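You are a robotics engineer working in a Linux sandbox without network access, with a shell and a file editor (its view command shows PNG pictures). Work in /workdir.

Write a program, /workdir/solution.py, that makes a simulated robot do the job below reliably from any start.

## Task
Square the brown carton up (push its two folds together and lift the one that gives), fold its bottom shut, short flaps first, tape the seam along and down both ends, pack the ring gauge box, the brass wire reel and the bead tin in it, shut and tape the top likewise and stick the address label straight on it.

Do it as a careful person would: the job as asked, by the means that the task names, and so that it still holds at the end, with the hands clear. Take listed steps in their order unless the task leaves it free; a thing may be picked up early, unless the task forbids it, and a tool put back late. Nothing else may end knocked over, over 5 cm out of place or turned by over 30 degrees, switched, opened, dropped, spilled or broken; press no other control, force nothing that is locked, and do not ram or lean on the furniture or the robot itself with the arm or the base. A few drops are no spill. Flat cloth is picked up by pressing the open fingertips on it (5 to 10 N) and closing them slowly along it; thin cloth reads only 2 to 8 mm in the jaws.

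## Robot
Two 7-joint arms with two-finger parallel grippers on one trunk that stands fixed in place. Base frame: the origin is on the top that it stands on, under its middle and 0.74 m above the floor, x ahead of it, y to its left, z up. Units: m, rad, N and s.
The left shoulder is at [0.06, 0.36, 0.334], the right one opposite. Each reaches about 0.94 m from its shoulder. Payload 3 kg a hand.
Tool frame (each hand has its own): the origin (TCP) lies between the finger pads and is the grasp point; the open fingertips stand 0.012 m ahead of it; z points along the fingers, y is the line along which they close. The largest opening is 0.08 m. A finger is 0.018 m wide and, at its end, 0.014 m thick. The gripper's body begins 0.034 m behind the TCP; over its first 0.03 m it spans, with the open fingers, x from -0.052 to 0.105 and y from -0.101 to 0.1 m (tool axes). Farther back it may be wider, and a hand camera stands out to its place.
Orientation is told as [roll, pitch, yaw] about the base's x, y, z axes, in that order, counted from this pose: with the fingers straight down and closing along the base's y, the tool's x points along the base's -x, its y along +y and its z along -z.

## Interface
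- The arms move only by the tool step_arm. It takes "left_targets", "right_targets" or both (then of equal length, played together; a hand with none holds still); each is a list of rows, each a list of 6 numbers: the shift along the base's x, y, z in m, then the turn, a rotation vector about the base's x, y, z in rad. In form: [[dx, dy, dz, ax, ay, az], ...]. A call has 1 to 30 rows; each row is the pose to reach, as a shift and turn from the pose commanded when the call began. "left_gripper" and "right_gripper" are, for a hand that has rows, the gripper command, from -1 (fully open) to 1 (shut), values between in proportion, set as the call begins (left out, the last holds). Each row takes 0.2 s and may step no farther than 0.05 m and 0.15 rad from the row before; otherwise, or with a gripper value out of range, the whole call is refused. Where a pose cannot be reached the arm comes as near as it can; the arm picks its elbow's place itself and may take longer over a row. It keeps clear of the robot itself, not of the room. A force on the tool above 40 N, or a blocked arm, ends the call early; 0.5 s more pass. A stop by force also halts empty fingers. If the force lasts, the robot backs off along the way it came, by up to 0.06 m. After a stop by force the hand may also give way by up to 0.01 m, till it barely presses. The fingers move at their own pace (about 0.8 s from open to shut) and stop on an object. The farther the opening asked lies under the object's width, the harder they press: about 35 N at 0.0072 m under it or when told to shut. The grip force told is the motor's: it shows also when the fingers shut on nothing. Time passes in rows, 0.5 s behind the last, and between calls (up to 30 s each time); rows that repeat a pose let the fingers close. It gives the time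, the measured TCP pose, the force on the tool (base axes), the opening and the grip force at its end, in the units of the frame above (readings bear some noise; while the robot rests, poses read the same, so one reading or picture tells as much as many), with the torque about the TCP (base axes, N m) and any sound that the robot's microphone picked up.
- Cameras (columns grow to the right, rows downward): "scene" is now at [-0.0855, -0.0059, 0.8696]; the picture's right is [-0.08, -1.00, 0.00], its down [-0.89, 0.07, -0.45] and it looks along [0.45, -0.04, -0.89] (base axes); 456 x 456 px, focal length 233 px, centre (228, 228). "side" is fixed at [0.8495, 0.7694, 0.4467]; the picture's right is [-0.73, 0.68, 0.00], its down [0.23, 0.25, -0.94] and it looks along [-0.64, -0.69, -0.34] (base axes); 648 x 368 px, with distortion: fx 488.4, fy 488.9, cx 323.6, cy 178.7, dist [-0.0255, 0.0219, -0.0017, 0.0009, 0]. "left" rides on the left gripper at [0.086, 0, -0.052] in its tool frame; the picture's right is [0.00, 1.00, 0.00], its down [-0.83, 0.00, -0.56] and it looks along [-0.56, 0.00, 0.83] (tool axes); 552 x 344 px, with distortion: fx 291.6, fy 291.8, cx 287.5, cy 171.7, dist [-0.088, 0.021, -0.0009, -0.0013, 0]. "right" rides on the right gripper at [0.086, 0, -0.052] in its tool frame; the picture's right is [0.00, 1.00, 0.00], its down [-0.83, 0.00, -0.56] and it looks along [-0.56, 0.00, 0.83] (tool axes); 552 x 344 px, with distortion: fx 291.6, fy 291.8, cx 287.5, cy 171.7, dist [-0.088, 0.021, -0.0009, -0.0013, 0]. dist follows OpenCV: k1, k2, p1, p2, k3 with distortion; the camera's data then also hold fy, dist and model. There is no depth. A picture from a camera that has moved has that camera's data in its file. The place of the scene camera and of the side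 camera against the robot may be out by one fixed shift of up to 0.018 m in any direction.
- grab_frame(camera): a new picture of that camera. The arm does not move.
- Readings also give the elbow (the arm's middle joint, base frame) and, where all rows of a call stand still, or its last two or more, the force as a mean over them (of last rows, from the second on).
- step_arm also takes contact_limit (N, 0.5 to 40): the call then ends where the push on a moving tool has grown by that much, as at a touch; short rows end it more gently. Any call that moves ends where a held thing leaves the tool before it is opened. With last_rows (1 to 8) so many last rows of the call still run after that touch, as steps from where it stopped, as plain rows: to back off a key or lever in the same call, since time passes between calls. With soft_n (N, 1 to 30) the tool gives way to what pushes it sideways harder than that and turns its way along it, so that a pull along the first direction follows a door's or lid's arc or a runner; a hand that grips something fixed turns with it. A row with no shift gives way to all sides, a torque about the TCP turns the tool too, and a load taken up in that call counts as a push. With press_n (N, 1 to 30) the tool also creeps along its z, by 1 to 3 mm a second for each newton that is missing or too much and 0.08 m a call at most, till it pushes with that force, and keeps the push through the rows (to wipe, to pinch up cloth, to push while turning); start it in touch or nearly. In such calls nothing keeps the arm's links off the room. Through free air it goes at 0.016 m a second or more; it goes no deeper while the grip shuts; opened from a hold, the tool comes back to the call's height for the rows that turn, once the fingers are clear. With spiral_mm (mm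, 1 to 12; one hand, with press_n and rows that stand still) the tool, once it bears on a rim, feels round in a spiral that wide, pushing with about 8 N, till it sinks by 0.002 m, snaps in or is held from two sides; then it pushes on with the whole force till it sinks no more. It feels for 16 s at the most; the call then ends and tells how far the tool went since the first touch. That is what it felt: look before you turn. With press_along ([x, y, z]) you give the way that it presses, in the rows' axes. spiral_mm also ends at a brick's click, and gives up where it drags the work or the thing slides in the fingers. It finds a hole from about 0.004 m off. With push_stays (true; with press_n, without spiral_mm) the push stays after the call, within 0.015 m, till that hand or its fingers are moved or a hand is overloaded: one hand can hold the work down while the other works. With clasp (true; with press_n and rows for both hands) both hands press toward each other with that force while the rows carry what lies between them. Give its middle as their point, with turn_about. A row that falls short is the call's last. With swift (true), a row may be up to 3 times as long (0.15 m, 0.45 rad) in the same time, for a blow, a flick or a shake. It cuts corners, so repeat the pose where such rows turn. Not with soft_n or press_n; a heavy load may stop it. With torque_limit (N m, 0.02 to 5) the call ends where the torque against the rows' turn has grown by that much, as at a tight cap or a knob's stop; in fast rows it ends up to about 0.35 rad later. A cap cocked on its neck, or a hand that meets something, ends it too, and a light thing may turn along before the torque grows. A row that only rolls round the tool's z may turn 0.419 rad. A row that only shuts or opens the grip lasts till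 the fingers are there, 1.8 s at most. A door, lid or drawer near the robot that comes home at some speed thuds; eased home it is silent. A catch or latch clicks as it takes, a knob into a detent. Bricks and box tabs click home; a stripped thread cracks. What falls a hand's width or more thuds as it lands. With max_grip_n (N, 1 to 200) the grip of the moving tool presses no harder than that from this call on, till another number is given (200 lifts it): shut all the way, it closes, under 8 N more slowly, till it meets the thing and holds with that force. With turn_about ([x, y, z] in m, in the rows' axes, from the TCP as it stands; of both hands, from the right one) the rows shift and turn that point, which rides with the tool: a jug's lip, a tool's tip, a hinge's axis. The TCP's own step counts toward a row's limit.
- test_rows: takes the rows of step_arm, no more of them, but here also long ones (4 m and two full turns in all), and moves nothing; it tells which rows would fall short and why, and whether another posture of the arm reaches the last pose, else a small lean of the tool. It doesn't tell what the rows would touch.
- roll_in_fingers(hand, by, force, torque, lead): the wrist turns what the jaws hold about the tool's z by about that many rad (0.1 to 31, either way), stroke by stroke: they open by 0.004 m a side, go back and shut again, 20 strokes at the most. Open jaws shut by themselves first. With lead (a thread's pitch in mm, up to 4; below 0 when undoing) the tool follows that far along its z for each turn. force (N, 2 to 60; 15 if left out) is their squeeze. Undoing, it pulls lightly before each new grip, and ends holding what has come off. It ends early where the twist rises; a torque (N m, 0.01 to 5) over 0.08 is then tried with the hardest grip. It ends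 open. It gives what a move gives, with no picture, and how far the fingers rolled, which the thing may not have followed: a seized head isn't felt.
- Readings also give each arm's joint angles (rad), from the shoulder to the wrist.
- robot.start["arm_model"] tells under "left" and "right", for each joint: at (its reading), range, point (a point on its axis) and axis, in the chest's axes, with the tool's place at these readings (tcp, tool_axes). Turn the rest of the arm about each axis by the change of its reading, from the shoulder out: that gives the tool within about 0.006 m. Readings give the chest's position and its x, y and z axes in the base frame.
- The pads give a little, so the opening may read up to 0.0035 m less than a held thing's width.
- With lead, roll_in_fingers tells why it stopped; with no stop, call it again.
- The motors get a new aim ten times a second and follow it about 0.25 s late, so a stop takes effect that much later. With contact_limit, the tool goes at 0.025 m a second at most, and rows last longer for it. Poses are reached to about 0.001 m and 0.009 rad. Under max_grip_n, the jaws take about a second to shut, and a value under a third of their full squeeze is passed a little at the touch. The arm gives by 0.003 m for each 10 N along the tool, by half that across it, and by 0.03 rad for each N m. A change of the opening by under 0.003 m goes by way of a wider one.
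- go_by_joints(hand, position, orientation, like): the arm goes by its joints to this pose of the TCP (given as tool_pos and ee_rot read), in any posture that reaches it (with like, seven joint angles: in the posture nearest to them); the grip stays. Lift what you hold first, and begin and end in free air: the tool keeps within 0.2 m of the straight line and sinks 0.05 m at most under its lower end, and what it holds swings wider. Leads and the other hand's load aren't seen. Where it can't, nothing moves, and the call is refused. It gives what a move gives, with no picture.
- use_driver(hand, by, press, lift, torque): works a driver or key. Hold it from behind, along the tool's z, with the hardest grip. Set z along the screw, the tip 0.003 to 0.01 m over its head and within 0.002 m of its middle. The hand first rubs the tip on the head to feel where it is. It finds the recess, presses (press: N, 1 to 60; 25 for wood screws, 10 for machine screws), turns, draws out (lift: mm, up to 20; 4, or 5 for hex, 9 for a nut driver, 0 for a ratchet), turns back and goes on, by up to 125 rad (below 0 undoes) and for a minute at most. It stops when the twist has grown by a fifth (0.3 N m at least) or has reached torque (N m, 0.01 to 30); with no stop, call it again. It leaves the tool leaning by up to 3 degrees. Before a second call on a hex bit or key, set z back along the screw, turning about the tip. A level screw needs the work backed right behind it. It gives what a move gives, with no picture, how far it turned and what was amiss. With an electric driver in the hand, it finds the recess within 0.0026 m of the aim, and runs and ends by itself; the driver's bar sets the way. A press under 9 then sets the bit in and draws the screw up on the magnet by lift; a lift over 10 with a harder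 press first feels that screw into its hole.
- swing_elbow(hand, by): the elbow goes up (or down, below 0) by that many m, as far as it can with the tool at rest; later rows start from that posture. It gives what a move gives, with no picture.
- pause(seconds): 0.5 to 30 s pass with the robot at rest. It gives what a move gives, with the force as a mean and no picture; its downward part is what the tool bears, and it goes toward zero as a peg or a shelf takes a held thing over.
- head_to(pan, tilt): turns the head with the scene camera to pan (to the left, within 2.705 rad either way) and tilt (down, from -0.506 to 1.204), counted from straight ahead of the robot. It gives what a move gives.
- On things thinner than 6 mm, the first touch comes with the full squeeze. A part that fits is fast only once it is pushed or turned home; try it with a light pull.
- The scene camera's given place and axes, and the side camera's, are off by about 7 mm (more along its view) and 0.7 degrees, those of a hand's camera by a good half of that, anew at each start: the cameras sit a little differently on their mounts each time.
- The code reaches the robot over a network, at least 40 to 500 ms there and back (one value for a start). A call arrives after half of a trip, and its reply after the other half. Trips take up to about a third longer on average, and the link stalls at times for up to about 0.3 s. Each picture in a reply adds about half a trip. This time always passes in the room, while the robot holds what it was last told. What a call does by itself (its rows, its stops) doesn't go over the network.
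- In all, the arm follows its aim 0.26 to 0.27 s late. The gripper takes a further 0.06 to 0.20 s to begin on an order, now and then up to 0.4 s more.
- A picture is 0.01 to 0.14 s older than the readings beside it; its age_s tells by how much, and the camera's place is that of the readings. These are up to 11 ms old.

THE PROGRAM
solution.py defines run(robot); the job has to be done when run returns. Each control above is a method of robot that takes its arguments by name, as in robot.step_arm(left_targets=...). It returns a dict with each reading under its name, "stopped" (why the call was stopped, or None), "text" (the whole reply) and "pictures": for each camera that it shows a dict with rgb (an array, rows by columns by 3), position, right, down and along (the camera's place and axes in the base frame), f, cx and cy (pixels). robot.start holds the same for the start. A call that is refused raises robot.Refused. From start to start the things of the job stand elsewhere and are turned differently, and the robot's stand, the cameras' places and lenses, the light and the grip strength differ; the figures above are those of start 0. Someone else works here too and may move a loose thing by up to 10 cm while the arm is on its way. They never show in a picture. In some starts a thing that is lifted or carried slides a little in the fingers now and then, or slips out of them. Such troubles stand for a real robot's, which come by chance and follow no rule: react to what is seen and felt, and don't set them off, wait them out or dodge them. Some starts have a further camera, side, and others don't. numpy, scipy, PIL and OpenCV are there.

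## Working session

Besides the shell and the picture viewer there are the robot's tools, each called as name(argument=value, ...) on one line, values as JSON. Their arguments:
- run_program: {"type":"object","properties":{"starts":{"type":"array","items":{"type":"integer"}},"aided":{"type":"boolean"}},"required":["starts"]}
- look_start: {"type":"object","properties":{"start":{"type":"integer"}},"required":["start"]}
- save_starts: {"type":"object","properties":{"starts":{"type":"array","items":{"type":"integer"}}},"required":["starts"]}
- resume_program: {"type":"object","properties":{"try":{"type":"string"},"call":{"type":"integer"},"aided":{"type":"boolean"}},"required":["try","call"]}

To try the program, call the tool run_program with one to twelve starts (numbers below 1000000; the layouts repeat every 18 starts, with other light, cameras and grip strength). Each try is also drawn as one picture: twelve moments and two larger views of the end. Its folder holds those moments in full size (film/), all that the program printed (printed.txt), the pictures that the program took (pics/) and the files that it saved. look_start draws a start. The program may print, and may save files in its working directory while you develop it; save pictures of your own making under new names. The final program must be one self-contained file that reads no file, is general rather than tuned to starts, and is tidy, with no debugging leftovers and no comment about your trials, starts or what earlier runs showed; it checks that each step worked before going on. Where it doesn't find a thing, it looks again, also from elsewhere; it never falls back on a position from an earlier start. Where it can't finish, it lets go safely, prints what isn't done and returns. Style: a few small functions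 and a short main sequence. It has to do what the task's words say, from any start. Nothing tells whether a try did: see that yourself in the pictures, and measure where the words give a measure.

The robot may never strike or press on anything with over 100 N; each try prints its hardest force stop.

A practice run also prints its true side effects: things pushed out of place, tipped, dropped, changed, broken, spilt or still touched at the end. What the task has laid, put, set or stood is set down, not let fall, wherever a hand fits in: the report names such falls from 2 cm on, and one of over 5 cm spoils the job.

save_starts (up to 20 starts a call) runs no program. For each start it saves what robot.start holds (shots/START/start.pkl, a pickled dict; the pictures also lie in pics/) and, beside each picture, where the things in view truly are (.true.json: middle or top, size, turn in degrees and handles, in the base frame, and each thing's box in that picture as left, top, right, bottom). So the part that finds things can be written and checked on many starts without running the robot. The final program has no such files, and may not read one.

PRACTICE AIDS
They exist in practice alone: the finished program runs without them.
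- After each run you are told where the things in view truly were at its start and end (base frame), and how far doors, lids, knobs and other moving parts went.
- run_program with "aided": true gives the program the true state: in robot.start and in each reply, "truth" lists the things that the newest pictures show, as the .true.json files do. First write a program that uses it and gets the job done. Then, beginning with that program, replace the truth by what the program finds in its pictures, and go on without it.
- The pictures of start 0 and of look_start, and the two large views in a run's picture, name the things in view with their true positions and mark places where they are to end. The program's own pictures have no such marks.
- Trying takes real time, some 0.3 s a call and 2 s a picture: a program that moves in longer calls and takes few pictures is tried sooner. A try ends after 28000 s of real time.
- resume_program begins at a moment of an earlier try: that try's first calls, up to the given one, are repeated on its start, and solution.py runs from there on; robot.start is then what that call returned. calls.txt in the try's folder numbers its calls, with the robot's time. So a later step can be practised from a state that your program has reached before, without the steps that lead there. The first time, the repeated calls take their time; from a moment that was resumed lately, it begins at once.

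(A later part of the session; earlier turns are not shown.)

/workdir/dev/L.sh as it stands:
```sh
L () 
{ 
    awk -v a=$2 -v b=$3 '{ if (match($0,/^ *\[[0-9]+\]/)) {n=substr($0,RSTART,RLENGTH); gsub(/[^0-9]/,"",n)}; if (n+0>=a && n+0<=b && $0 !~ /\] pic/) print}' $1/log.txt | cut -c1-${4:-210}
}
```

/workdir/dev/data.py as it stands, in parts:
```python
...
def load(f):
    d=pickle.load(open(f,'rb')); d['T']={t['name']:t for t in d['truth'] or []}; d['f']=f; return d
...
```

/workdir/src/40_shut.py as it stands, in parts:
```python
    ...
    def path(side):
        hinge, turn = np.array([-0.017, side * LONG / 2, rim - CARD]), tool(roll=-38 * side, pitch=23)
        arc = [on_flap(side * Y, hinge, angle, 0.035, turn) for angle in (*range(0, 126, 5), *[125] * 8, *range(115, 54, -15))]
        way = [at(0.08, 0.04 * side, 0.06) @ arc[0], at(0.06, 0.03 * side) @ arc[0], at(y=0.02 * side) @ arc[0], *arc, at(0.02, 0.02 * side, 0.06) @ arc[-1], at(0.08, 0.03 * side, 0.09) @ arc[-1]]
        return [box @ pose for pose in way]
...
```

```bash
cd /workdir/runs; . ../dev/L.sh; L 041_start47 0 140 190
```

```text
== survey
[1] st7 L p=[0.3667 0.2712 0.3831] F=[-0.8 0.5 -0.6] T=[0.0 0.0 0.0] o=0.0801 q=[0.1 -0.2 0.1 2.1 0.2 2.0 0.2]  
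[1] st7 R p=[0.3653 -0.2703 0.3838] F=[0.1 0.0 0.2] T=[0.0 0.0 0.0] o=0.0803 q=[0.1 -0.2 0.1 2.2 0.2 2.0 0.2]  
   fit survey  [0.3468, 0.2674, 0.4781] yaw -89.8 shear -0.0 score 0.94
   fit survey  [0.3489, -0.2717, 0.4869] yaw -90.1 shear 0.0 score 0.88
   fit best_place flat carton [0.1048, 0.0681, 0.0] yaw -30.6 shear -0.0 score 0.63
   fit best_place flat carton [0.1677, 0.2014, 0.0] yaw -207.6 shear -0.0 score 0.30
   fit best_place tape gun [0.037, 0.6396, 0.029] yaw -9.6 shear 0.0 score 0.91
   fit best_place tape gun [0.364, -0.1777, 0.029] yaw -267.6 shear -0.0 score 0.13
   fit best_place address label [0.0214, -0.1256, 0.075] yaw -92.5 shear -0.0 score 0.43
   fit best_place address label [0.0365, -0.131, 0.075] yaw -6.8 shear -0.0 score 0.93
   fit best_place tray [0.0018, 0.3686, 0.012] yaw -11.1 shear 0.0 score 0.38
   fit best_place tray [0.2261, -0.1651, 0.012] yaw -32.2 shear 0.0 score 0.81
   fit survey tray [0.3729, 0.0, 0.0] yaw -0.1 shear 0.0 score 0.58
== square_up
-- drag_to_edge
[6] st4 L p=[0.2994 0.2206 0.2935] F=[-0.4 -0.7 -0.4] T=[-0.0 0.0 0.0] o=0.0801 q=[0.2 -0.3 0.2 2.5 0.3 1.7 0.2]  
   fit glance flat carton [0.105, 0.0686, 0.0] yaw -30.6 shear -0.0 score 0.60
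[8] st18 L p=[0.4805 0.3987 0.3296] F=[0.4 0.6 -0.1] T=[-0.0 -0.0 0.0] o=0.0801 q=[-0.0 -0.4 -0.1 2.5 -0.0 1.0 -0.1]  
[8] st18 R p=[0.1779 0.1898 0.0429] F=[-0.3 -0.3 -0.1] T=[-0.0 -0.0 0.0] o=0.0803 q=[0.9 0.6 0.4 2.1 -0.5 0.5 0.7]  
[9] st5 R p=[0.1759 0.189 0.0247] F=[-0.5 -0.2 2.7] T=[0.1 0.1 0.0] o=0.0802 q=[0.9 0.6 0.4 2.1 -0.5 0.5 0.7]  
[10] st15 R p=[0.2784 0.1751 0.0247] F=[-3.5 -0.9 9.3] T=[0.0 -0.1 -0.0] o=0.0798 q=[0.7 0.7 0.4 2.1 -0.6 0.5 0.1]  
[11] st14 R p=[0.4481 -0.1522 0.3012] F=[0.6 0.5 -0.7] T=[-0.0 0.0 0.0] o=0.0799 q=[0.1 -0.3 0.4 2.5 0.1 1.0 -0.4]  
[12] st6 L p=[0.3785 0.2112 0.2955] F=[-0.6 0.3 -0.3] T=[-0.0 0.0 0.0] o=0.0801 q=[0.2 -0.1 0.1 2.3 0.2 1.7 0.2]  
   fit glance flat carton [0.2496, 0.0379, 0.0] yaw -10.0 shear -0.0 score 0.59
[14] st14 L p=[0.4801 0.3995 0.3305] F=[-1.2 0.2 0.5] T=[0.0 -0.0 -0.0] o=0.0801 q=[-0.0 -0.4 -0.1 2.5 -0.0 1.1 -0.1]  
[14] st14 R p=[0.2751 0.177 0.0413] F=[-0.4 -0.4 0.1] T=[0.0 0.0 0.0] o=0.0799 q=[0.7 0.7 0.5 2.1 -0.6 0.6 0.2]  
[15] st4 R p=[0.2754 0.1754 0.0247] F=[-1.8 -2.5 5.3] T=[0.0 0.0 0.0] o=0.0798 q=[0.7 0.7 0.4 2.1 -0.6 0.5 0.2]  
[16] st7 R p=[0.2787 0.1745 0.0249] F=[-1.8 -0.9 6.2] T=[0.1 0.0 -0.0] o=0.0799 q=[0.7 0.7 0.4 2.1 -0.6 0.5 0.2]  
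[17] st13 R p=[0.4486 -0.1548 0.2975] F=[0.3 0.3 0.4] T=[-0.0 -0.0 -0.0] o=0.0799 q=[0.1 -0.3 0.4 2.5 0.1 1.0 -0.4]  
[18] st6 L p=[0.3807 0.2119 0.2985] F=[-0.7 0.8 0.8] T=[-0.0 0.0 -0.0] o=0.0801 q=[0.2 -0.1 0.1 2.2 0.2 1.7 0.3]  
   fit glance flat carton [0.2561, 0.036, 0.0] yaw -8.6 shear -0.0 score 0.58
   [20] drag_to_edge backb=0 backt=0 backW=178 frontb=0 frontt=0 leftb=0 leftt=0 leftW=2 rightb=-0 ([0.271, 0.138, 0.002], 82.0, 0) ([0.315, 0.132, 0.079], 82.0)
-- squeeze
[21] st11 L p=[0.313 0.4175 0.0299] F=[0.1 0.5 0.0] T=[0.0 0.0 0.0] o=0.0002 q=[-0.1 0.2 -0.1 2.8 -0.2 0.6 -0.1]  
[21] st11 R p=[0.2529 0.0197 0.0309] F=[0.6 -0.2 0.6] T=[0.0 0.0 0.0] o=0.0 q=[0.6 0.4 0.4 2.6 -0.6 0.2 0.1]  
[22] st5 L p=[0.3131 0.418 0.0173] F=[0.2 0.4 0.5] T=[0.0 -0.0 -0.0] o=0.0002 q=[-0.1 0.3 -0.1 2.8 -0.2 0.5 -0.1]  
[22] st5 R p=[0.2549 0.0132 0.0145] F=[0.1 0.1 0.9] T=[0.0 0.0 0.0] o=0.0 q=[0.7 0.4 0.3 2.6 -0.7 0.2 0.2]  
[23] st12 L p=[0.312 0.4023 0.0178] F=[3.8 19.1 -0.4] T=[0.2 -0.0 0.0] o=0.0002 q=[-0.1 0.3 -0.1 2.8 -0.2 0.5 -0.1]  
[23] st12 R p=[0.2569 0.0255 0.0141] F=[-1.9 -17.8 3.9] T=[-0.2 0.0 0.0] o=0.0 q=[0.6 0.5 0.3 2.5 -0.7 0.2 0.2]  
[24] st7 L p=[0.3112 0.3989 0.0473] F=[2.0 20.1 3.2] T=[0.1 0.0 -0.0] o=0.0002 q=[-0.1 0.1 -0.0 2.8 -0.2 0.6 -0.1]  
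[24] st7 R p=[0.257 0.0257 0.014] F=[-3.1 -17.5 4.5] T=[-0.1 0.0 0.0] o=0.0 q=[0.7 0.5 0.3 2.5 -0.7 0.2 0.2]  
[25] st7 L p=[0.3097 0.3905 0.0772] F=[0.0 6.8 -0.6] T=[0.1 0.0 -0.0] o=0.0002 q=[-0.0 0.0 -0.0 2.9 -0.2 0.7 -0.1]  
[25] st7 R p=[0.2569 0.026 0.0138] F=[-1.2 -8.1 3.4] T=[0.0 0.0 0.0] o=0.0 q=[0.7 0.5 0.3 2.5 -0.7 0.2 0.2]  
[26] st23 L p=[0.3038 0.355 0.1245] F=[0.1 6.0 4.1] T=[0.0 0.0 -0.0] o=0.0002 q=[0.0 -0.2 0.0 2.9 -0.0 0.9 -0.1]  
[26] st23 R p=[0.2535 0.0237 0.014] F=[-1.1 -6.7 -1.5] T=[-0.1 0.0 0.0] o=0.0 q=[0.7 0.5 0.3 2.5 -0.7 0.2 0.2]  
[27] st8 L p=[0.31 0.3973 0.0494] F=[0.5 5.1 1.1] T=[0.0 0.0 -0.1] o=0.0002 q=[-0.1 0.1 -0.0 2.9 -0.2 0.6 -0.1]  
   [28] squeeze backb=0 backt=0 backW=165 frontb=0 frontt=0 leftb=0 leftt=0 leftW=15 rightb=-0 ([0.269, 0.137, 0.002], 81.0, 0) ([0.313, 0.131, 0.079], 81.0)
-- open_fully
[29] st19 R p=[0.4273 0.115 0.1218] F=[0.9 0.1 0.2] T=[0.0 0.0 -0.0] o=0.0199 q=[-0.1 1.2 0.8 1.6 0.6 1.4 -0.7]  
[30] go0 R p=[0.4268 0.1137 0.082] F=[-0.5 -0.2 -0.1] T=[0.0 -0.0 -0.0] o=0.0199 q=[0.6 1.1 -0.1 1.4 1.2 1.9 -1.0]  
[31] st5 R p=[0.4236 0.1175 0.0024] F=[-0.2 0.1 0.7] T=[0.0 0.0 0.0] o=0.0199 q=[0.6 1.3 -0.0 1.3 1.2 1.8 -1.0]  
[32] st5 R p=[0.3916 0.1325 0.0015] F=[0.6 0.2 -0.1] T=[0.0 -0.0 -0.0] o=0.0199 q=[0.6 1.2 -0.0 1.4 1.3 1.8 -1.1]  
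[33] st5 R p=[0.3917 0.1325 0.0017] F=[0.5 0.2 1.2] T=[-0.0 0.0 0.0] o=0.0029 q=[0.6 1.2 -0.0 1.4 1.3 1.8 -1.1]  
[34] st30 L p=[0.2764 0.1713 0.1087] F=[-0.1 1.1 0.2] T=[0.0 0.0 0.0] o=0.0002 q=[0.3 -0.0 0.3 2.8 0.3 0.9 0.2]  
[35] st2 L p=[0.2762 0.1659 0.1044] F=[-1.0 6.3 8.2] T=[-0.0 0.0 -0.0] o=0.0002 q=[0.3 -0.0 0.3 2.8 0.3 0.8 0.2]  
[36] pa0 L p=[0.2763 0.1655 0.1043] F=[-0.3 5.7 9.2] T=[-0.0 -0.0 -0.0] o=0.0002 q=[0.3 -0.0 0.3 2.8 0.3 0.8 0.2]  
[36] pa0 R p=[0.392 0.1313 0.0016] F=[0.1 -5.0 1.4] T=[-0.0 0.0 0.2] o=0.0029 q=[0.6 1.2 -0.0 1.4 1.2 1.8 -1.1]  
[37] st9 L p=[0.2939 0.284 0.151] F=[-0.4 -0.2 0.4] T=[0.0 0.0 -0.0] o=0.0002 q=[0.2 -0.3 0.1 2.9 0.1 1.0 0.0]  
[38] st9 L p=[0.4811 0.3994 0.3291] F=[-0.5 0.3 0.1] T=[0.0 0.0 0.0] o=0.0002 q=[-0.0 -0.4 -0.1 2.5 -0.0 1.0 -0.1]  
   [39] open_fully backb=0 backt=0 backW=88 frontb=-0 frontt=0 leftb=0 leftt=0 leftW=92 rightb=-0 rightt=-0 ([0.269, 0.134, 0.002], 82.0, 0) ([0.313, 0.127, 0.079], 82.0)
-- stand_up
[40] st29 R p=[0.3612 0.1307 0.2541] F=[-0.5 -0.8 -0.2] T=[-0.0 -0.0 0.0] o=0.0029 q=[1.1 0.1 -0.1 2.3 0.4 0.4 -0.7]  
[41] st6 R p=[0.3619 0.1326 0.2486] F=[-0.2 0.2 -0.4] T=[0.0 -0.0 -0.0] o=0.0029 q=[1.1 0.1 -0.1 2.3 0.4 0.4 -0.7] stopped in row 6 (right hand): changed by as much as was asked 
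   [42] stand_up backb=0 backW=90 frontb=-0 frontt=0 leftb=0 leftt=0 leftW=90 rightb=-0 rightt=0 rightW=90 ([0.358, 0.117, 0.127], 78.0, 90) ([0.283, 0.133, 0.172], 78.0)
[43] st5 R p=[0.3619 0.1326 0.2486] F=[-0.5 -0.2 0.4] T=[-0.0 -0.0 -0.0] o=0.03 q=[1.1 0.1 -0.1 2.3 0.4 0.4 -0.7]  
[44] st2 R p=[0.3552 0.1083 0.3049] F=[0.2 0.0 -0.6] T=[-0.0 0.0 -0.0] o=0.03 q=[1.1 -0.1 -0.1 2.4 0.3 0.5 -0.6]  
[45] st14 L p=[0.4807 0.36 0.3298] F=[0.0 0.0 0.7] T=[0.0 0.0 -0.0] o=0.0798 q=[-0.0 -0.4 0.0 2.5 -0.0 1.0 0.0]  
[45] st14 R p=[0.4819 -0.3609 0.329] F=[-0.1 -0.6 -0.1] T=[0.0 -0.0 -0.0] o=0.0799 q=[0.4 -0.4 -0.4 2.5 -0.2 1.0 0.1]  
[46] go0 R p=[0.4803 -0.3602 0.3297] F=[0.3 0.0 -0.1] T=[0.0 0.0 -0.0] o=0.0799 q=[-0.1 -0.4 0.1 2.5 0.0 1.0 -0.0]  
== shut_bottom
-- look_at_carton
[47] st11 L p=[0.4345 0.2483 0.3523] F=[0.0 -0.5 0.0] T=[0.0 0.0 0.0] o=0.0798 q=[0.1 0.2 -0.0 1.9 0.4 2.1 -0.2]  
[47] st11 R p=[0.3929 -0.006 0.3607] F=[-0.3 0.8 0.2] T=[0.0 0.0 0.0] o=0.0799 q=[0.3 0.1 0.3 2.0 0.8 1.7 0.1]  
   fit look_at_carton  [0.2804, 0.1311, 0.0] yaw -11.9 shear -1.0 score 0.52
   [50] look_at_carton backb=0 backW=91 frontb=0 frontt=0 leftb=0 leftt=0 leftW=89 rightb=-0 rightt=0 rightW=89 ([0.358, 0.115, 0.127], 78.0, 90) ([0.283, 0.131, 0.171], 78.0)
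-- fold_short_flaps
[51] st30 L p=[0.2754 0.2026 0.2026] F=[1.1 4.2 4.1] T=[0.1 -0.0 -0.0] o=0.0 q=[0.2 -0.4 0.1 2.9 0.7 1.2 -0.5]  
[51] st30 R p=[0.2467 0.0659 0.2022] F=[-0.3 -4.8 4.2] T=[-0.1 -0.0 -0.0] o=0.0 q=[0.5 -0.1 0.6 2.6 1.5 0.6 -0.1]  
[52] st25 L p=[0.3607 0.2317 0.3011] F=[0.4 -0.2 0.4] T=[-0.0 0.0 -0.0] o=0.0 q=[0.1 -0.3 -0.0 2.5 0.5 1.5 -0.5]  
[52] st25 R p=[0.3166 0.008 0.2996] F=[1.2 -0.4 0.2] T=[0.0 0.0 0.0] o=0.0 q=[0.4 -0.4 0.4 2.6 1.1 1.0 0.1]  
   [53] fold_short_flaps backb=0 backW=92 frontb=0 frontt=0 leftb=62 leftt=0 leftW=88 rightb=62 rightt=0 rightW=88 ([0.356, 0.113, 0.127], 78.0, 90) ([0.281, 0.128, 0.171], 78.0)
-- fold_long_flaps
[54] st30 L p=[0.4581 0.1801 0.3316] F=[0.1 -0.3 -0.2] T=[0.0 -0.0 0.0] o=0.0501 q=[0.3 0.1 0.1 2.0 0.2 1.8 -2.6]  
[54] st30 R p=[0.257 0.119 0.2923] F=[0.6 -0.6 -0.6] T=[0.0 0.0 0.0] o=0.0795 q=[0.1 -0.2 1.1 2.3 0.2 0.8 1.2]  
[55] st4 L p=[0.4566 0.1514 0.3219] F=[-0.4 -0.4 0.1] T=[0.0 0.0 0.0] o=0.0501 q=[0.3 0.1 0.1 1.9 0.1 1.8 -2.9]  
[55] st4 R p=[0.2476 0.1372 0.2839] F=[0.1 -0.2 0.9] T=[-0.0 -0.0 -0.0] o=0.0795 q=[0.0 0.0 1.2 2.2 -0.1 0.9 1.5]  
[56] go0 L p=[0.4562 0.1524 0.3217] F=[0.3 0.8 0.3] T=[-0.0 0.0 0.0] o=0.0501 q=[-0.7 0.4 1.3 1.9 -0.1 1.8 -2.7]  
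[57] st12 L p=[0.3972 0.1539 0.2418] F=[0.6 0.1 0.8] T=[-0.0 0.0 -0.0] o=0.0501 q=[-0.9 0.4 1.4 2.2 -0.1 1.5 -2.7]  
[57] st12 R p=[0.2485 0.1388 0.1852] F=[-0.7 -0.8 3.9] T=[-0.1 0.0 -0.0] o=0.0795 q=[0.2 0.3 1.0 2.3 -0.5 0.8 1.8]  
[58] st15 L p=[0.3363 0.1644 0.233] F=[3.0 -0.4 6.5] T=[-0.1 0.0 0.0] o=0.05 q=[-1.4 0.4 2.0 2.5 -0.2 1.3 -2.6]  
[59] st6 R p=[0.2324 0.0696 0.2772] F=[-0.3 -0.1 1.1] T=[-0.0 0.0 0.0] o=0.0792 q=[0.2 -0.4 1.0 2.4 0.3 0.9 1.2]  
[60] st17 R p=[0.1422 0.0744 0.2883] F=[0.1 -0.2 -0.3] T=[0.0 0.0 0.0] o=0.0165 q=[1.0 -0.5 0.5 2.8 0.6 0.3 -0.4]  
[61] go0 R p=[0.1426 0.0746 0.2869] F=[-0.3 0.0 0.3] T=[-0.0 0.0 -0.0] o=0.0165 q=[0.6 -0.6 0.9 2.7 1.1 0.4 -0.7]  
[62] st11 L p=[0.3172 0.1687 0.199] F=[0.7 -1.9 7.0] T=[-0.0 0.0 -0.1] o=0.0499 q=[-1.4 0.4 1.9 2.6 -0.2 1.2 -2.6]  
[63] st8 L p=[0.3189 0.1684 0.1934] F=[1.7 0.5 20.6] T=[0.0 -0.0 -0.1] o=0.0499 q=[-1.4 0.4 1.9 2.6 -0.2 1.2 -2.6]  
[64] st30 R p=[0.2265 0.0727 0.2099] F=[-4.8 1.4 3.6] T=[-0.0 -0.0 -0.0] o=0.0158 q=[0.5 -0.1 0.9 2.7 1.3 0.1 -1.2]  
[65] st6 R p=[0.2659 0.0635 0.1979] F=[-2.5 0.8 3.7] T=[0.0 0.1 0.0] o=0.017 q=[0.4 -0.1 0.9 2.6 1.3 0.1 -1.4]  
[66] st8 R p=[0.2664 0.0634 0.193] F=[-4.6 0.6 19.7] T=[-0.0 0.1 0.0] o=0.0168 q=[0.4 -0.0 0.8 2.6 1.4 0.1 -1.4]  
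[67] st3 L p=[0.3494 0.1989 0.2722] F=[0.8 0.7 -0.5] T=[0.0 0.0 -0.0] o=0.0499 q=[-1.5 0.5 2.0 2.4 -0.2 1.5 -2.6]  
   [68] fold_long_flaps backb=90 backt=2 backW=93 frontb=90 frontt=4 leftb=90 leftt=0 leftW=87 rightb=90 rightW=87 ([0.353, 0.114, 0.126], 79.0, 90) ([0.278, 0.129, 0.171], 79.0)
-- fetch_gun
[69] st16 L p=[0.4991 0.4 0.3592] F=[0.1 -0.9 -0.1] T=[0.1 0.0 0.0] o=0.0797 q=[-2.1 0.3 2.1 2.1 -0.2 1.5 -1.5]  
[70] st15 L p=[0.4802 0.3601 0.3311] F=[0.3 0.5 0.4] T=[0.0 0.0 -0.0] o=0.0797 q=[-2.3 0.5 2.4 2.5 -0.4 1.1 0.3]  
[71] go0 L p=[0.4798 0.3595 0.33] F=[0.5 -0.4 0.8] T=[-0.0 -0.0 0.0] o=0.0797 q=[-0.1 -0.4 0.1 2.5 0.0 1.0 -0.0]  
[72] st9 L p=[0.2922 0.6185 0.2909] F=[-0.4 -0.6 0.2] T=[0.0 -0.0 -0.0] o=0.0797 q=[-0.3 -0.1 -0.3 2.3 -0.4 1.7 -0.6]  
   fit glance tape gun [0.0367, 0.6411, 0.029] yaw -9.5 shear -0.0 score 0.82
[74] st8 L p=[0.2494 0.5795 0.066] F=[-0.3 -0.6 0.3] T=[0.0 0.0 -0.0] o=0.0797 q=[-0.4 0.1 -0.4 2.8 -0.6 0.6 -0.4]  
[75] st3 L p=[0.2307 0.5833 0.0295] F=[-0.7 0.9 0.0] T=[0.0 -0.0 0.0] o=0.0797 q=[-0.4 0.2 -0.4 2.8 -0.7 0.4 -0.3]  
[76] st5 L p=[0.2307 0.5831 0.0298] F=[-0.3 -0.5 1.8] T=[-0.0 0.2 0.2] o=0.0219 q=[-0.4 0.2 -0.4 2.8 -0.7 0.4 -0.3]  
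[77] st30 L p=[0.5042 0.4567 0.3604] F=[-0.2 0.5 -3.8] T=[-0.2 0.2 0.0] o=0.0219 q=[-0.1 -0.0 -0.1 2.0 -0.1 1.6 -2.7]  
[78] st3 L p=[0.4984 0.4508 0.3581] F=[-0.2 0.7 -4.0] T=[-0.2 0.2 0.0] o=0.0219 q=[-0.1 -0.0 -0.1 2.0 -0.1 1.6 -3.1]  
   [79] fetch_gun backb=90 backW=93 frontb=90 frontt=3 leftb=90 leftt=0 leftW=87 rightb=90 rightW=87 ([0.353, 0.114, 0.126], 79.0, 90) ([0.277, 0.129, 0.171], 79.0)
-- tape_seam
[80] st9 L p=[0.3278 0.3526 0.4033] F=[0.7 0.7 -2.7] T=[-0.1 0.0 0.0] o=0.0219 q=[0.1 -0.2 0.0 2.2 -0.1 2.3 -3.3]  
REFUSED go_by_joints it found no way there; nothing moved
[81] go0 L p=[0.3267 0.3515 0.4034] F=[-0.9 0.3 -3.8] T=[-0.1 0.0 -0.0] o=0.0219 q=[-0.2 -0.2 0.3 2.2 -0.1 2.3 -3.3]  
[82] go0 L p=[0.3268 0.3515 0.4033] F=[0.8 0.5 -3.7] T=[-0.0 0.0 -0.0] o=0.0219 q=[-0.4 -0.2 0.5 2.2 -0.1 2.3 -3.3]  
REFUSED go_by_joints it found no way there; nothing moved
[83] go0 L p=[0.3271 0.3523 0.4026] F=[0.4 0.0 -4.2] T=[-0.0 0.0 0.0] o=0.0219 q=[-1.5 0.8 1.9 2.1 -0.2 2.4 -2.5]  
[84] st5 L p=[0.3266 0.3547 0.3021] F=[0.4 0.7 -3.8] T=[0.0 0.1 0.0] o=0.0219 q=[-1.5 1.0 1.7 2.3 -0.3 2.2 -2.7]  
[85] st14 L p=[0.3249 0.3453 0.3008] F=[-0.6 1.1 -4.3] T=[0.4 -0.1 -0.0] o=0.0219 q=[-1.5 1.0 1.7 2.3 -0.3 2.2 -2.7] stopped in row 7 (left hand): changed by as much as was asked 
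[86] st17 L p=[0.3247 0.3409 0.358] F=[1.1 5.5 -3.0] T=[0.9 -0.2 -0.1] o=0.0218 q=[-1.5 1.0 1.8 2.2 -0.2 2.2 -2.6]  heard: rip rip
[87] st10 L p=[0.3209 0.3258 0.3658] F=[0.3 0.6 -3.8] T=[0.0 -0.0 -0.0] o=0.022 q=[-1.5 1.0 1.8 2.2 -0.1 2.2 -2.6]  heard: rip
[88] st18 L p=[0.3076 0.2546 0.3726] F=[0.3 1.2 7.1] T=[-0.9 0.1 0.0] o=0.022 q=[-1.3 0.9 1.8 2.2 -0.0 2.1 -2.5]  heard: rip rip
-- hold_back_flap
[89] st27 R p=[0.2211 0.1429 0.1994] F=[-0.4 0.3 0.3] T=[0.0 -0.0 0.0] o=0.0797 q=[-0.5 -0.5 1.9 2.3 -0.1 0.7 1.7]  
[90] st10 R p=[0.2211 0.143 0.1934] F=[-0.4 -5.6 20.9] T=[-0.2 0.1 0.1] o=0.0797 q=[-0.5 -0.5 1.9 2.3 -0.1 0.7 1.7]  
[91] st30 L p=[0.2799 0.1276 0.3942] F=[0.6 0.3 3.5] T=[0.0 -0.0 0.0] o=0.0218 q=[-1.0 0.6 1.7 2.1 0.2 2.1 -2.1]  heard: rip rip rip
[92] st16 L p=[0.2648 0.0579 0.3901] F=[0.2 0.7 3.2] T=[0.2 -0.2 0.0] o=0.0218 q=[-0.6 0.6 1.5 2.0 0.2 2.1 -1.9]  heard: rip
[93] st30 L p=[0.24 -0.0619 0.3607] F=[-0.1 0.3 -1.9] T=[-0.1 -0.0 0.0] o=0.0218 q=[0.0 0.8 1.2 1.6 0.2 2.1 -1.4]  heard: rip rip rip
[94] st16 L p=[0.2277 -0.1187 0.3327] F=[0.3 0.5 -4.8] T=[-0.3 0.0 0.0] o=0.0218 q=[0.3 0.9 1.0 1.4 0.2 2.2 -1.2]  heard: rip
[95] st10 L p=[0.2249 -0.1305 0.3127] F=[-0.1 -0.1 -4.2] T=[-0.4 0.1 0.0] o=0.0218 q=[0.4 1.0 1.0 1.4 0.2 2.1 -1.1]  
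[96] st18 L p=[0.227 -0.1228 0.25] F=[-1.3 -6.1 -3.4] T=[-1.1 0.3 -0.0] o=0.022 q=[0.4 1.0 1.0 1.4 0.1 2.1 -1.2]  heard: rip rip
[97] st23 L p=[0.2394 -0.0621 0.305] F=[-0.4 -6.4 0.2] T=[-0.6 0.0 -0.1] o=0.0221 q=[-0.1 0.8 1.2 1.8 0.1 1.9 -1.7]  
[98] st3 L p=[0.2341 -0.0858 0.3032] F=[0.4 0.2 -4.6] T=[-0.2 0.0 0.0] o=0.022 q=[0.0 0.8 1.2 1.7 0.1 1.9 -1.7]  
[99] st18 L p=[0.4284 0.3523 0.4219] F=[0.1 0.7 -3.2] T=[-0.1 -0.0 0.0] o=0.0216 q=[-1.1 0.9 1.6 1.7 -0.3 2.5 -2.4]  heard: snap
   [100] tape_seam backb=90 backt=2 backW=93 frontb=90 leftb=90 leftt=0 leftW=87 rightb=90 rightW=87 ([0.352, 0.116, 0.127], 79.0, 90) ([0.276, 0.131, 0.171], 79.0)
[101] st8 R p=[0.2175 -0.0608 0.2963] F=[0.7 0.0 0.2] T=[0.0 0.0 0.0] o=0.0796 q=[0.6 -0.7 0.5 2.8 0.4 1.1 1.0]  
-- return_gun
[102] st27 L p=[0.5168 0.4992 0.3592] F=[0.2 0.3 -4.4] T=[-0.2 -0.3 0.0] o=0.0216 q=[-1.6 0.4 1.6 1.9 -0.4 1.7 -0.6]  
[103] st15 L p=[0.2333 0.5827 0.0385] F=[0.6 0.3 -4.0] T=[0.0 -0.4 -0.0] o=0.0216 q=[-2.2 0.6 1.2 2.8 -1.3 1.0 0.1]  
[104] st8 L p=[0.231 0.5822 0.03] F=[-0.2 -0.7 -3.1] T=[0.1 -0.2 0.1] o=0.0216 q=[-2.1 0.6 1.1 2.8 -1.3 1.0 0.1] stopped in row 7 (left hand): changed by as much as was asked 
[105] st5 L p=[0.231 0.5814 0.0302] F=[-0.5 0.3 -0.7] T=[0.0 -0.0 0.0] o=0.08 q=[-2.1 0.6 1.1 2.8 -1.3 1.0 0.1]  
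[106] st7 L p=[0.311 0.5832 0.2297] F=[0.2 0.1 -0.6] T=[-0.0 0.0 -0.0] o=0.08 q=[-2.6 0.7 2.0 2.6 -0.8 1.5 -0.1]  
[107] st10 L p=[0.4819 0.3586 0.3301] F=[0.5 0.3 -0.4] T=[-0.0 0.0 0.0] o=0.08 q=[-2.2 0.6 2.3 2.4 -0.5 1.1 0.4]  
[107] st10 R p=[0.4792 -0.3603 0.3312] F=[0.0 -0.3 0.1] T=[-0.0 0.0 0.0] o=0.0796 q=[0.2 -0.4 -0.2 2.5 -0.1 1.1 0.1]  
[108] go0 L p=[0.4803 0.3602 0.3304] F=[-0.1 0.8 0.6] T=[0.0 0.0 -0.0] o=0.08 q=[-0.1 -0.4 0.1 2.5 0.0 1.0 -0.0]  
== turn_over
-- look_at_carton
[109] st11 L p=[0.4324 0.2441 0.3519] F=[1.2 0.6 1.0] T=[0.0 -0.0 -0.0] o=0.08 q=[0.0 0.2 0.1 1.9 0.4 2.1 -0.2]  
[109] st11 R p=[0.3898 -0.0113 0.3591] F=[0.1 -1.1 0.2] T=[0.0 0.0 0.0] o=0.0796 q=[0.5 0.1 0.0 2.0 0.8 1.7 0.1]  
   fit look_at_carton  [0.2766, 0.1345, 0.0] yaw -10.0 shear -1.4 score 0.51
   [112] look_at_carton backb=90 backW=93 frontb=90 frontt=1 leftb=90 leftt=0 leftW=87 rightb=90 rightt=0 rightW=87 ([0.352, 0.115, 0.127], 79.0, 90) ([0.276, 0.13, 0.171], 79.0)
[113] st11 L p=[0.4802 0.3612 0.3305] F=[0.0 -0.3 0.3] T=[0.0 0.0 -0.0] o=0.08 q=[-0.1 -0.4 0.0 2.5 0.0 1.1 -0.0]  
[113] st11 R p=[0.4784 -0.3612 0.3303] F=[0.3 -0.1 -0.1] T=[0.0 -0.0 -0.0] o=0.0796 q=[0.2 -0.4 -0.2 2.5 -0.1 1.1 0.1]  
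-- lay_down
[114] st25 L p=[0.4817 0.2697 0.2672] F=[0.6 0.0 -1.0] T=[-0.0 0.0 0.0] o=0.0399 q=[-0.1 0.9 0.2 1.5 0.5 2.6 -0.9]  
[114] st25 R p=[0.4254 -0.0626 0.2675] F=[0.4 -0.4 0.0] T=[-0.0 0.0 -0.0] o=0.0392 q=[0.2 0.6 0.0 1.9 1.1 2.3 -0.9]  
[115] go0 L p=[0.4584 0.2545 0.1658] F=[-0.1 -0.4 0.1] T=[-0.0 0.0 -0.0] o=0.0399 q=[-0.5 1.2 0.7 1.5 0.2 2.4 -0.6]  
[116] go0 R p=[0.406 -0.0403 0.1658] F=[-0.3 -0.1 0.3] T=[0.0 0.0 0.0] o=0.0392 q=[0.5 0.9 -0.2 1.8 1.2 2.3 -1.1]  
[117] st7 L p=[0.3556 0.2574 0.1264] F=[-0.2 0.3 0.5] T=[-0.0 -0.1 0.0] o=0.0399 q=[-0.6 1.1 0.7 1.9 0.1 2.1 -0.8]  
[117] st7 R p=[0.3106 -0.009 0.1266] F=[0.5 -0.1 -0.5] T=[0.0 -0.0 -0.0] o=0.0392 q=[0.6 0.9 -0.2 2.0 1.2 2.1 -1.2]  
[118] st1 L p=[0.356 0.249 0.1264] F=[0.6 0.0 0.2] T=[0.0 0.0 0.0] o=0.0399 q=[-0.6 1.1 0.7 1.9 0.2 2.1 -0.8]  
[118] st1 R p=[0.3117 0.001 0.1253] F=[0.2 -0.1 0.8] T=[-0.0 -0.0 0.0] o=0.0392 q=[0.6 0.9 -0.2 2.0 1.2 2.1 -1.2]  
[119] st8 L p=[0.3556 0.2443 0.126] F=[1.6 10.2 1.4] T=[0.2 -0.0 -0.2] o=0.0399 q=[-0.6 1.1 0.7 1.9 0.2 2.1 -0.8]  
[119] st8 R p=[0.3131 0.0062 0.1254] F=[-1.0 -11.2 3.1] T=[0.3 -0.0 0.0] o=0.0399 q=[0.6 0.9 -0.2 2.0 1.2 2.1 -1.2]  
[120] st30 L p=[0.3038 0.2535 0.1621] F=[2.0 8.1 -0.4] T=[0.1 -0.0 0.0] o=0.0398 q=[-2.0 0.6 2.1 2.9 -0.2 0.9 -1.3]  
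[120] st30 R p=[0.2523 0.0171 0.1607] F=[-2.4 -8.4 -0.8] T=[-0.1 0.0 0.1] o=0.0394 q=[1.1 -0.1 -0.0 2.7 1.0 0.5 -1.2]  
[121] st1 L p=[0.2952 0.2562 0.1462] F=[1.1 9.9 0.1] T=[0.1 -0.0 0.0] o=0.0398 q=[-2.0 0.6 2.0 3.0 -0.2 0.8 -1.4]  
[121] st1 R p=[0.245 0.0198 0.1459] F=[-2.2 -10.3 0.7] T=[-0.1 0.0 0.1] o=0.0394 q=[1.1 -0.0 -0.0 2.7 1.1 0.5 -1.2]  
[122] st4 L p=[0.2961 0.2554 0.1389] F=[0.4 11.6 2.0] T=[0.1 -0.0 -0.1] o=0.0398 q=[-2.0 0.5 2.0 3.0 -0.2 0.8 -1.4]  
[122] st4 R p=[0.2449 0.0193 0.1392] F=[-1.0 -11.9 -0.7] T=[-0.1 0.1 -0.0] o=0.0394 q=[1.1 -0.0 -0.0 2.7 1.2 0.4 -1.3]  
[123] st1 L p=[0.2986 0.2747 0.1362] F=[0.3 -0.7 0.1] T=[0.0 -0.0 0.0] o=0.0398 q=[-2.0 0.5 2.0 3.0 -0.2 0.8 -1.4]  
[123] st1 R p=[0.2413 0.0029 0.1371] F=[-0.3 0.6 0.5] T=[0.0 -0.0 0.0] o=0.0394 q=[1.1 -0.0 -0.0 2.7 1.2 0.4 -1.3]  
[124] st4 L p=[0.385 0.294 0.2499] F=[0.5 -0.3 -0.8] T=[-0.0 0.0 -0.0] o=0.0398 q=[-2.0 0.6 2.1 2.6 -0.2 1.2 -1.4]  
[124] st4 R p=[0.3176 -0.0202 0.2468] F=[0.4 -0.1 0.1] T=[-0.0 -0.0 -0.0] o=0.0394 q=[0.9 -0.3 -0.1 2.6 0.7 0.8 -1.0]  
   [125] lay_down backb=90 backt=1 frontb=90 frontt=1 leftb=90 leftt=0 leftW=88 rightb=90 rightt=0 rightW=88 ([0.269, 0.136, 0.155], 77.0, 180) ([0.226, 0.146, 0.079], 77.0)
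[126] st17 L p=[0.4779 0.3605 0.3283] F=[0.6 -0.6 0.5] T=[-0.0 0.0 0.0] o=0.08 q=[-2.3 0.5 2.4 2.5 -0.4 1.1 0.3]  
[127] go0 L p=[0.4799 0.3598 0.3301] F=[0.7 0.1 0.3] T=[0.0 0.0 0.0] o=0.08 q=[-0.1 -0.4 0.1 2.5 0.0 1.0 -0.0]  
-- raise_up
[128] st11 R p=[0.4242 0.046 0.2386] F=[0.3 0.0 -0.3] T=[0.0 0.0 0.0] o=0.0296 q=[0.6 0.7 -0.2 1.6 1.1 2.1 -0.9]  
[129] go0 R p=[0.4231 0.0454 0.1961] F=[-0.2 0.6 -0.6] T=[-0.0 -0.0 -0.1] o=0.0296 q=[0.6 0.8 -0.2 1.6 1.1 2.1 -1.0]  
[130] st6 R p=[0.3771 0.0637 0.1557] F=[1.0 0.0 0.2] T=[0.0 -0.0 -0.0] o=0.0296 q=[0.7 0.8 -0.1 1.7 1.1 2.0 -1.1]  
[131] st5 R p=[0.3766 0.0643 0.1558] F=[0.4 0.0 0.3] T=[-0.1 -0.1 -0.0] o=0.0029 q=[0.7 0.8 -0.1 1.7 1.1 2.0 -1.1]  
-- stand_up
[132] st22 R p=[0.1997 0.1014 0.1815] F=[0.5 0.5 0.1] T=[-0.0 0.1 -0.0] o=0.0029 q=[1.1 0.0 0.1 2.6 0.0 0.4 -0.1]  
[133] st6 R p=[0.1985 0.103 0.174] F=[0.6 0.6 0.5] T=[-0.1 0.0 -0.0] o=0.0029 q=[1.1 0.0 0.1 2.6 0.0 0.4 -0.1] stopped in row 6 (right hand): changed by as much as was asked 
   [134] stand_up backb=90 backt=1 backW=92 frontb=90 frontt=-0 leftb=90 leftt=0 leftW=88 rightt=0 rightW=88 ([0.209, 0.149, 0.054], 78.0, 90) ([0.284, 0.133, 0.009], 78.0)
-- splay_front_flap
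[135] st8 R p=[0.1991 0.1048 0.1731] F=[-0.1 -0.9 15.6] T=[-0.4 0.1 -0.0] o=0.0029 q=[1.1 0.0 0.1 2.6 0.0 0.4 -0.1]  
[136] st22 L p=[0.4383 0.2678 0.3017] F=[-0.2 -0.4 -1.2] T=[0.0 -0.0 0.0] o=0.04 q=[0.5 -0.4 -0.2 2.6 -0.1 1.1 -2.4]  
[137] st9 L p=[0.3485 0.1668 0.2249] F=[0.5 0.4 0.5] T=[0.0 0.0 -0.0] o=0.04 q=[0.7 -0.4 -0.1 2.8 -0.0 0.8 -2.7]  
[138] st28 L p=[0.4215 0.1516 0.079] F=[-0.3 0.3 5.7] T=[0.0 0.1 -0.0] o=0.04 q=[0.6 0.4 -0.2 2.2 0.2 1.1 -3.1]  
[139] pa0 L p=[0.4216 0.1516 0.0786] F=[0.3 -0.1 5.1] T=[-0.0 0.1 0.0] o=0.04 q=[0.6 0.4 -0.2 2.2 0.2 1.1 -3.1]  
[139] pa0 R p=[0.1995 0.1048 0.173] F=[0.0 3.0 15.0] T=[-0.1 0.0 -0.1] o=0.0029 q=[1.1 0.0 0.1 2.6 0.0 0.4 -0.1]  
[140] st11 L p=[0.4437 0.1969 0.2563] F=[-0.2 -0.1 -0.4] T=[0.0 0.0 -0.0] o=0.04 q=[0.6 -0.2 -0.2 2.5 -0.0 1.0 -2.9]  
```

```bash
cd /workdir; python - <<'E'
import sys,json,glob
sys.path.insert(0,'dev')
def layout(k):
    T={}
    for f in glob.glob(f'/workdir/shots/{k}/pics/*.true.json'):
        d=json.load(open(f)); d=d if isinstance(d,list) else d.get('things',d)
        for t in d: T[t['name']]=t
    return T
print(list(layout(0)))
for k in range(18):
    T=layout(k); print(k,' '.join(f"{n.split()[-1]}({T[n]['centre'][0]:.2f},{T[n]['centre'][1]:.2f})/{T[n]['yaw']:.0f}" for n in ('brown carton','tape gun','tray','address label','ring gauge box','bead tin','brass wire reel') if n in T))
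E
cd runs; . ../dev/L.sh; L 041_start48 18 40 170; grep -h "fit" 041_*/log.txt | grep "glance tape"
```

```text
['ring gauge box', 'brown carton inside', 'brass wire reel', 'bead tin', 'address label', 'brown carton back bottom flap', 'brown carton front bottom flap', 'brown carton left bottom flap', 'brown carton right bottom flap', 'brown carton back wall', 'brown carton left wall', 'brown carton right wall']
0 label(0.08,-0.13)/90 box(0.36,-0.14)/-79 tin(0.28,-0.20)/-79 reel(0.27,-0.11)/-79
1 label(0.08,-0.13)/90 box(0.33,-0.15)/-4 tin(0.36,-0.24)/-4 reel(0.28,-0.23)/-4
2 label(0.08,-0.13)/90 box(0.30,-0.21)/-76 tin(0.23,-0.28)/-76 reel(0.21,-0.19)/-76
3 label(0.27,0.08)/-90 box(0.06,0.13)/179 tin(0.01,0.21)/179 reel(0.10,0.21)/179
4 carton(0.08,-0.17)/-103 label(0.25,0.06)/-105 box(0.09,0.20)/1 tin(0.13,0.11)/1 reel(0.05,0.11)/1
5 carton(0.06,0.16)/151 label(0.16,-0.09)/104 box(0.32,0.03)/31 tin(0.40,-0.02)/31 reel(0.32,-0.06)/31
6 carton(0.29,0.17)/94 label(0.04,-0.15)/91 box(0.27,-0.22)/-117 tin(0.18,-0.22)/-117 reel(0.21,-0.14)/-117
7 carton(0.25,0.14)/90 label(0.08,-0.13)/90 box(0.28,-0.28)/-148 tin(0.20,-0.23)/-148 reel(0.27,-0.18)/-148
8 label(0.08,-0.13)/90 box(0.19,-0.20)/77 tin(0.28,-0.17)/77 reel(0.26,-0.26)/77
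9 carton(0.30,0.16)/104 label(0.08,-0.17)/108 box(0.23,-0.13)/85 tin(0.32,-0.09)/85 reel(0.31,-0.18)/85
10 label(0.08,-0.13)/90 box(0.25,-0.20)/119 tin(0.30,-0.12)/119 reel(0.34,-0.19)/119
11 carton(0.16,0.16)/60 label(0.04,-0.13)/83 box(0.20,-0.20)/148 tin(0.21,-0.11)/148 reel(0.28,-0.16)/148
12 label(0.04,-0.18)/84 box(0.21,-0.11)/2 tin(0.26,-0.19)/2 reel(0.18,-0.19)/2
13 carton(0.15,0.14)/96 label(0.01,-0.17)/67 box(0.21,-0.10)/-18 tin(0.23,-0.19)/-18 reel(0.15,-0.17)/-18
14 label(0.08,-0.13)/90 box(0.24,-0.19)/60 tin(0.33,-0.19)/60 reel(0.29,-0.27)/60
15 carton(0.21,0.10)/90 label(0.08,-0.13)/90 box(0.21,-0.18)/77 tin(0.30,-0.15)/77 reel(0.28,-0.24)/77
16 carton(0.20,0.14)/90 label(0.03,-0.13)/90 box(0.30,-0.12)/-107 tin(0.21,-0.14)/-107 reel(0.23,-0.06)/-107
17 label(0.08,-0.13)/90 box(0.25,-0.13)/85 tin(0.34,-0.10)/85 reel(0.33,-0.18)/85
[18] st6 L p=[0.3817 0.211 0.2977] F=[-0.8 -1.2 1.2] T=[0.0 0.0 -0.0] o=0.0797 q=[0.2 -0.1 0.1 2.2 0.2 1.7 0.2]  
   fit glance flat carton [0.2553, 0.0351, 0.0] yaw -10.1 shear -0.0 score 0.59
   [20] drag_to_edge backb=0 backt=0 backW=178 frontb=0 frontt=0 leftb=0 leftt=0 leftW=2 rightb=-0 ([0.273, 0.137, 0.002], 80.0, 0) ([0.317, 0.129, 0.079], 80.0)
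-- squeeze
[21] st11 L p=[0.3223 0.415 0.0305] F=[0.9 0.1 0.5] T=[0.0 0.0 -0.0] o=0.0 q=[-0.1 0.2 -0.1 2.8 -0.2 0.6 -0.1]  
[21] st11 R p=[0.2508 0.0142 0.0299] F=[0.6 0.1 0.4] T=[0.0 0.0 0.0] o=0.0 q=[0.6 0.4 0.4 2.6 -0.7 0.2 0.2]  
[22] st4 L p=[0.3235 0.4153 0.0168] F=[-0.6 1.4 0.0] T=[-0.0 0.0 -0.0] o=0.0 q=[-0.1 0.3 -0.1 2.8 -0.2 0.6 -0.1]  
[22] st4 R p=[0.2518 0.0147 0.0149] F=[0.5 0.1 0.0] T=[0.0 0.0 -0.0] o=0.0 q=[0.6 0.5 0.3 2.6 -0.8 0.2 0.3]  
[23] st12 L p=[0.3212 0.4013 0.0171] F=[4.4 21.3 0.1] T=[0.2 -0.0 -0.0] o=0.0 q=[-0.0 0.3 -0.1 2.8 -0.2 0.6 -0.1]  
[23] st12 R p=[0.2541 0.0262 0.0142] F=[-2.1 -18.8 3.9] T=[-0.2 0.0 0.0] o=0.0 q=[0.6 0.5 0.4 2.5 -0.7 0.3 0.3]  
[24] st7 L p=[0.3208 0.3971 0.0482] F=[4.0 18.7 2.6] T=[0.1 0.0 -0.1] o=0.0 q=[-0.0 0.1 -0.1 2.8 -0.2 0.6 -0.1]  
[24] st7 R p=[0.254 0.0264 0.0141] F=[-1.9 -18.8 3.8] T=[-0.1 -0.0 0.0] o=0.0 q=[0.6 0.5 0.4 2.5 -0.7 0.3 0.3]  
[25] st7 L p=[0.3189 0.3884 0.0769] F=[1.4 6.0 0.6] T=[0.0 -0.0 0.0] o=0.0 q=[-0.0 0.0 -0.0 2.8 -0.2 0.7 -0.1]  
[25] st7 R p=[0.2541 0.0265 0.0139] F=[-1.2 -6.8 2.7] T=[0.0 0.0 0.0] o=0.0 q=[0.6 0.5 0.4 2.5 -0.7 0.2 0.3]  
[26] st23 L p=[0.3123 0.3534 0.1244] F=[1.5 6.0 6.0] T=[0.0 -0.1 0.0] o=0.0 q=[0.0 -0.2 0.0 2.9 -0.1 0.9 -0.1]  
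[26] st23 R p=[0.2531 0.0246 0.014] F=[-1.4 -7.4 -0.9] T=[-0.0 -0.0 0.0] o=0.0 q=[0.6 0.5 0.4 2.5 -0.7 0.2 0.3]  
[27] st8 L p=[0.3201 0.3969 0.0492] F=[0.8 7.0 2.2] T=[0.0 0.0 -0.0] o=0.0 q=[-0.0 0.1 -0.1 2.8 -0.2 0.7 -0.1]  
   [28] squeeze backb=0 backt=0 backW=165 frontb=0 frontt=0 leftb=0 leftt=0 leftW=15 rightb=-0 ([0.273, 0.138, 0.002], 80.0, 0) ([0.316, 0.131, 0.079], 80.0)
-- open_fully
[29] st19 R p=[0.4289 0.1097 0.1226] F=[0.5 -0.1 -0.2] T=[-0.0 0.0 -0.0] o=0.0201 q=[-0.2 1.3 0.9 1.6 0.5 1.4 -0.7]  
[30] go0 R p=[0.4285 0.11 0.082] F=[0.7 -0.1 0.6] T=[-0.0 0.1 0.0] o=0.0201 q=[0.6 1.1 -0.1 1.5 1.2 1.9 -1.0]  
[31] st5 R p=[0.4248 0.1109 0.0023] F=[-0.2 0.5 0.0] T=[0.0 -0.0 0.0] o=0.0201 q=[0.6 1.3 -0.0 1.3 1.2 1.8 -1.0]  
[32] st5 R p=[0.3941 0.1323 0.0021] F=[-0.2 0.2 -0.1] T=[0.0 0.0 0.0] o=0.0201 q=[0.6 1.2 -0.0 1.4 1.3 1.8 -1.1]  
[33] st5 R p=[0.394 0.1324 0.002] F=[0.2 -0.3 0.0] T=[-0.0 0.0 0.0] o=0.0022 q=[0.6 1.2 -0.0 1.4 1.3 1.8 -1.1]  
[34] st30 L p=[0.2794 0.1708 0.1099] F=[-0.2 -0.8 -0.1] T=[0.0 0.0 0.0] o=0.0 q=[0.3 -0.0 0.3 2.8 0.3 0.9 0.2]  
[35] st2 L p=[0.2788 0.1646 0.1022] F=[0.1 -0.4 -0.8] T=[0.0 0.0 -0.0] o=0.0 q=[0.3 -0.0 0.3 2.8 0.3 0.8 0.2]  
[36] pa0 L p=[0.2788 0.1648 0.1022] F=[0.2 -0.1 -0.7] T=[0.0 0.0 0.0] o=0.0 q=[0.3 -0.0 0.3 2.8 0.3 0.8 0.2]  
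[36] pa0 R p=[0.3941 0.1323 0.002] F=[0.1 0.9 -0.2] T=[0.0 -0.0 0.0] o=0.0022 q=[0.6 1.2 -0.0 1.4 1.3 1.8 -1.1]  
[37] st9 L p=[0.2988 0.2843 0.1496] F=[-0.4 0.0 -0.3] T=[-0.0 -0.0 -0.0] o=0.0 q=[0.2 -0.3 0.1 2.9 0.1 1.0 0.0]  
[38] st8 L p=[0.4809 0.4001 0.3295] F=[0.4 0.1 -0.6] T=[-0.0 0.0 -0.0] o=0.0 q=[-0.0 -0.4 -0.1 2.5 -0.0 1.1 -0.1]  
   [39] open_fully backb=0 backt=0 backW=170 frontb=0 frontt=0 leftb=1 leftt=0 leftW=10 rightb=-0 ([0.256, 0.145, 0.002], 78.0, 0) ([0.3, 0.135, 0.079], 78.0)
-- stand_up
[40] st29 R p=[0.3651 0.1343 0.2635] F=[-0.5 -2.0 16.4] T=[-0.1 0.0 -0.0] o=0.0022 q=[1.1 0.1 -0.1 2.3 0.4 0.4 -0.6]  
   fit glance tape gun [0.0675, 0.5589, 0.029] yaw 10.0 shear -0.0 score 0.82
   fit glance tape gun [0.0689, 0.5599, 0.029] yaw 9.8 shear 0.0 score 0.81
   fit glance tape gun [0.0619, 0.6408, 0.029] yaw -9.8 shear 0.0 score 0.86
   fit glance tape gun [0.0367, 0.6411, 0.029] yaw -9.5 shear -0.0 score 0.82
   fit glance tape gun [0.0376, 0.6424, 0.029] yaw -9.6 shear -0.0 score 0.81
   fit glance tape gun [-0.0403, 0.595, 0.029] yaw 1.1 shear -0.0 score 0.79
   fit glance tape gun [0.0157, 0.5596, 0.029] yaw 9.9 shear -0.0 score 0.85
   fit glance tape gun [0.0161, 0.5617, 0.029] yaw 9.9 shear 0.0 score 0.85
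```

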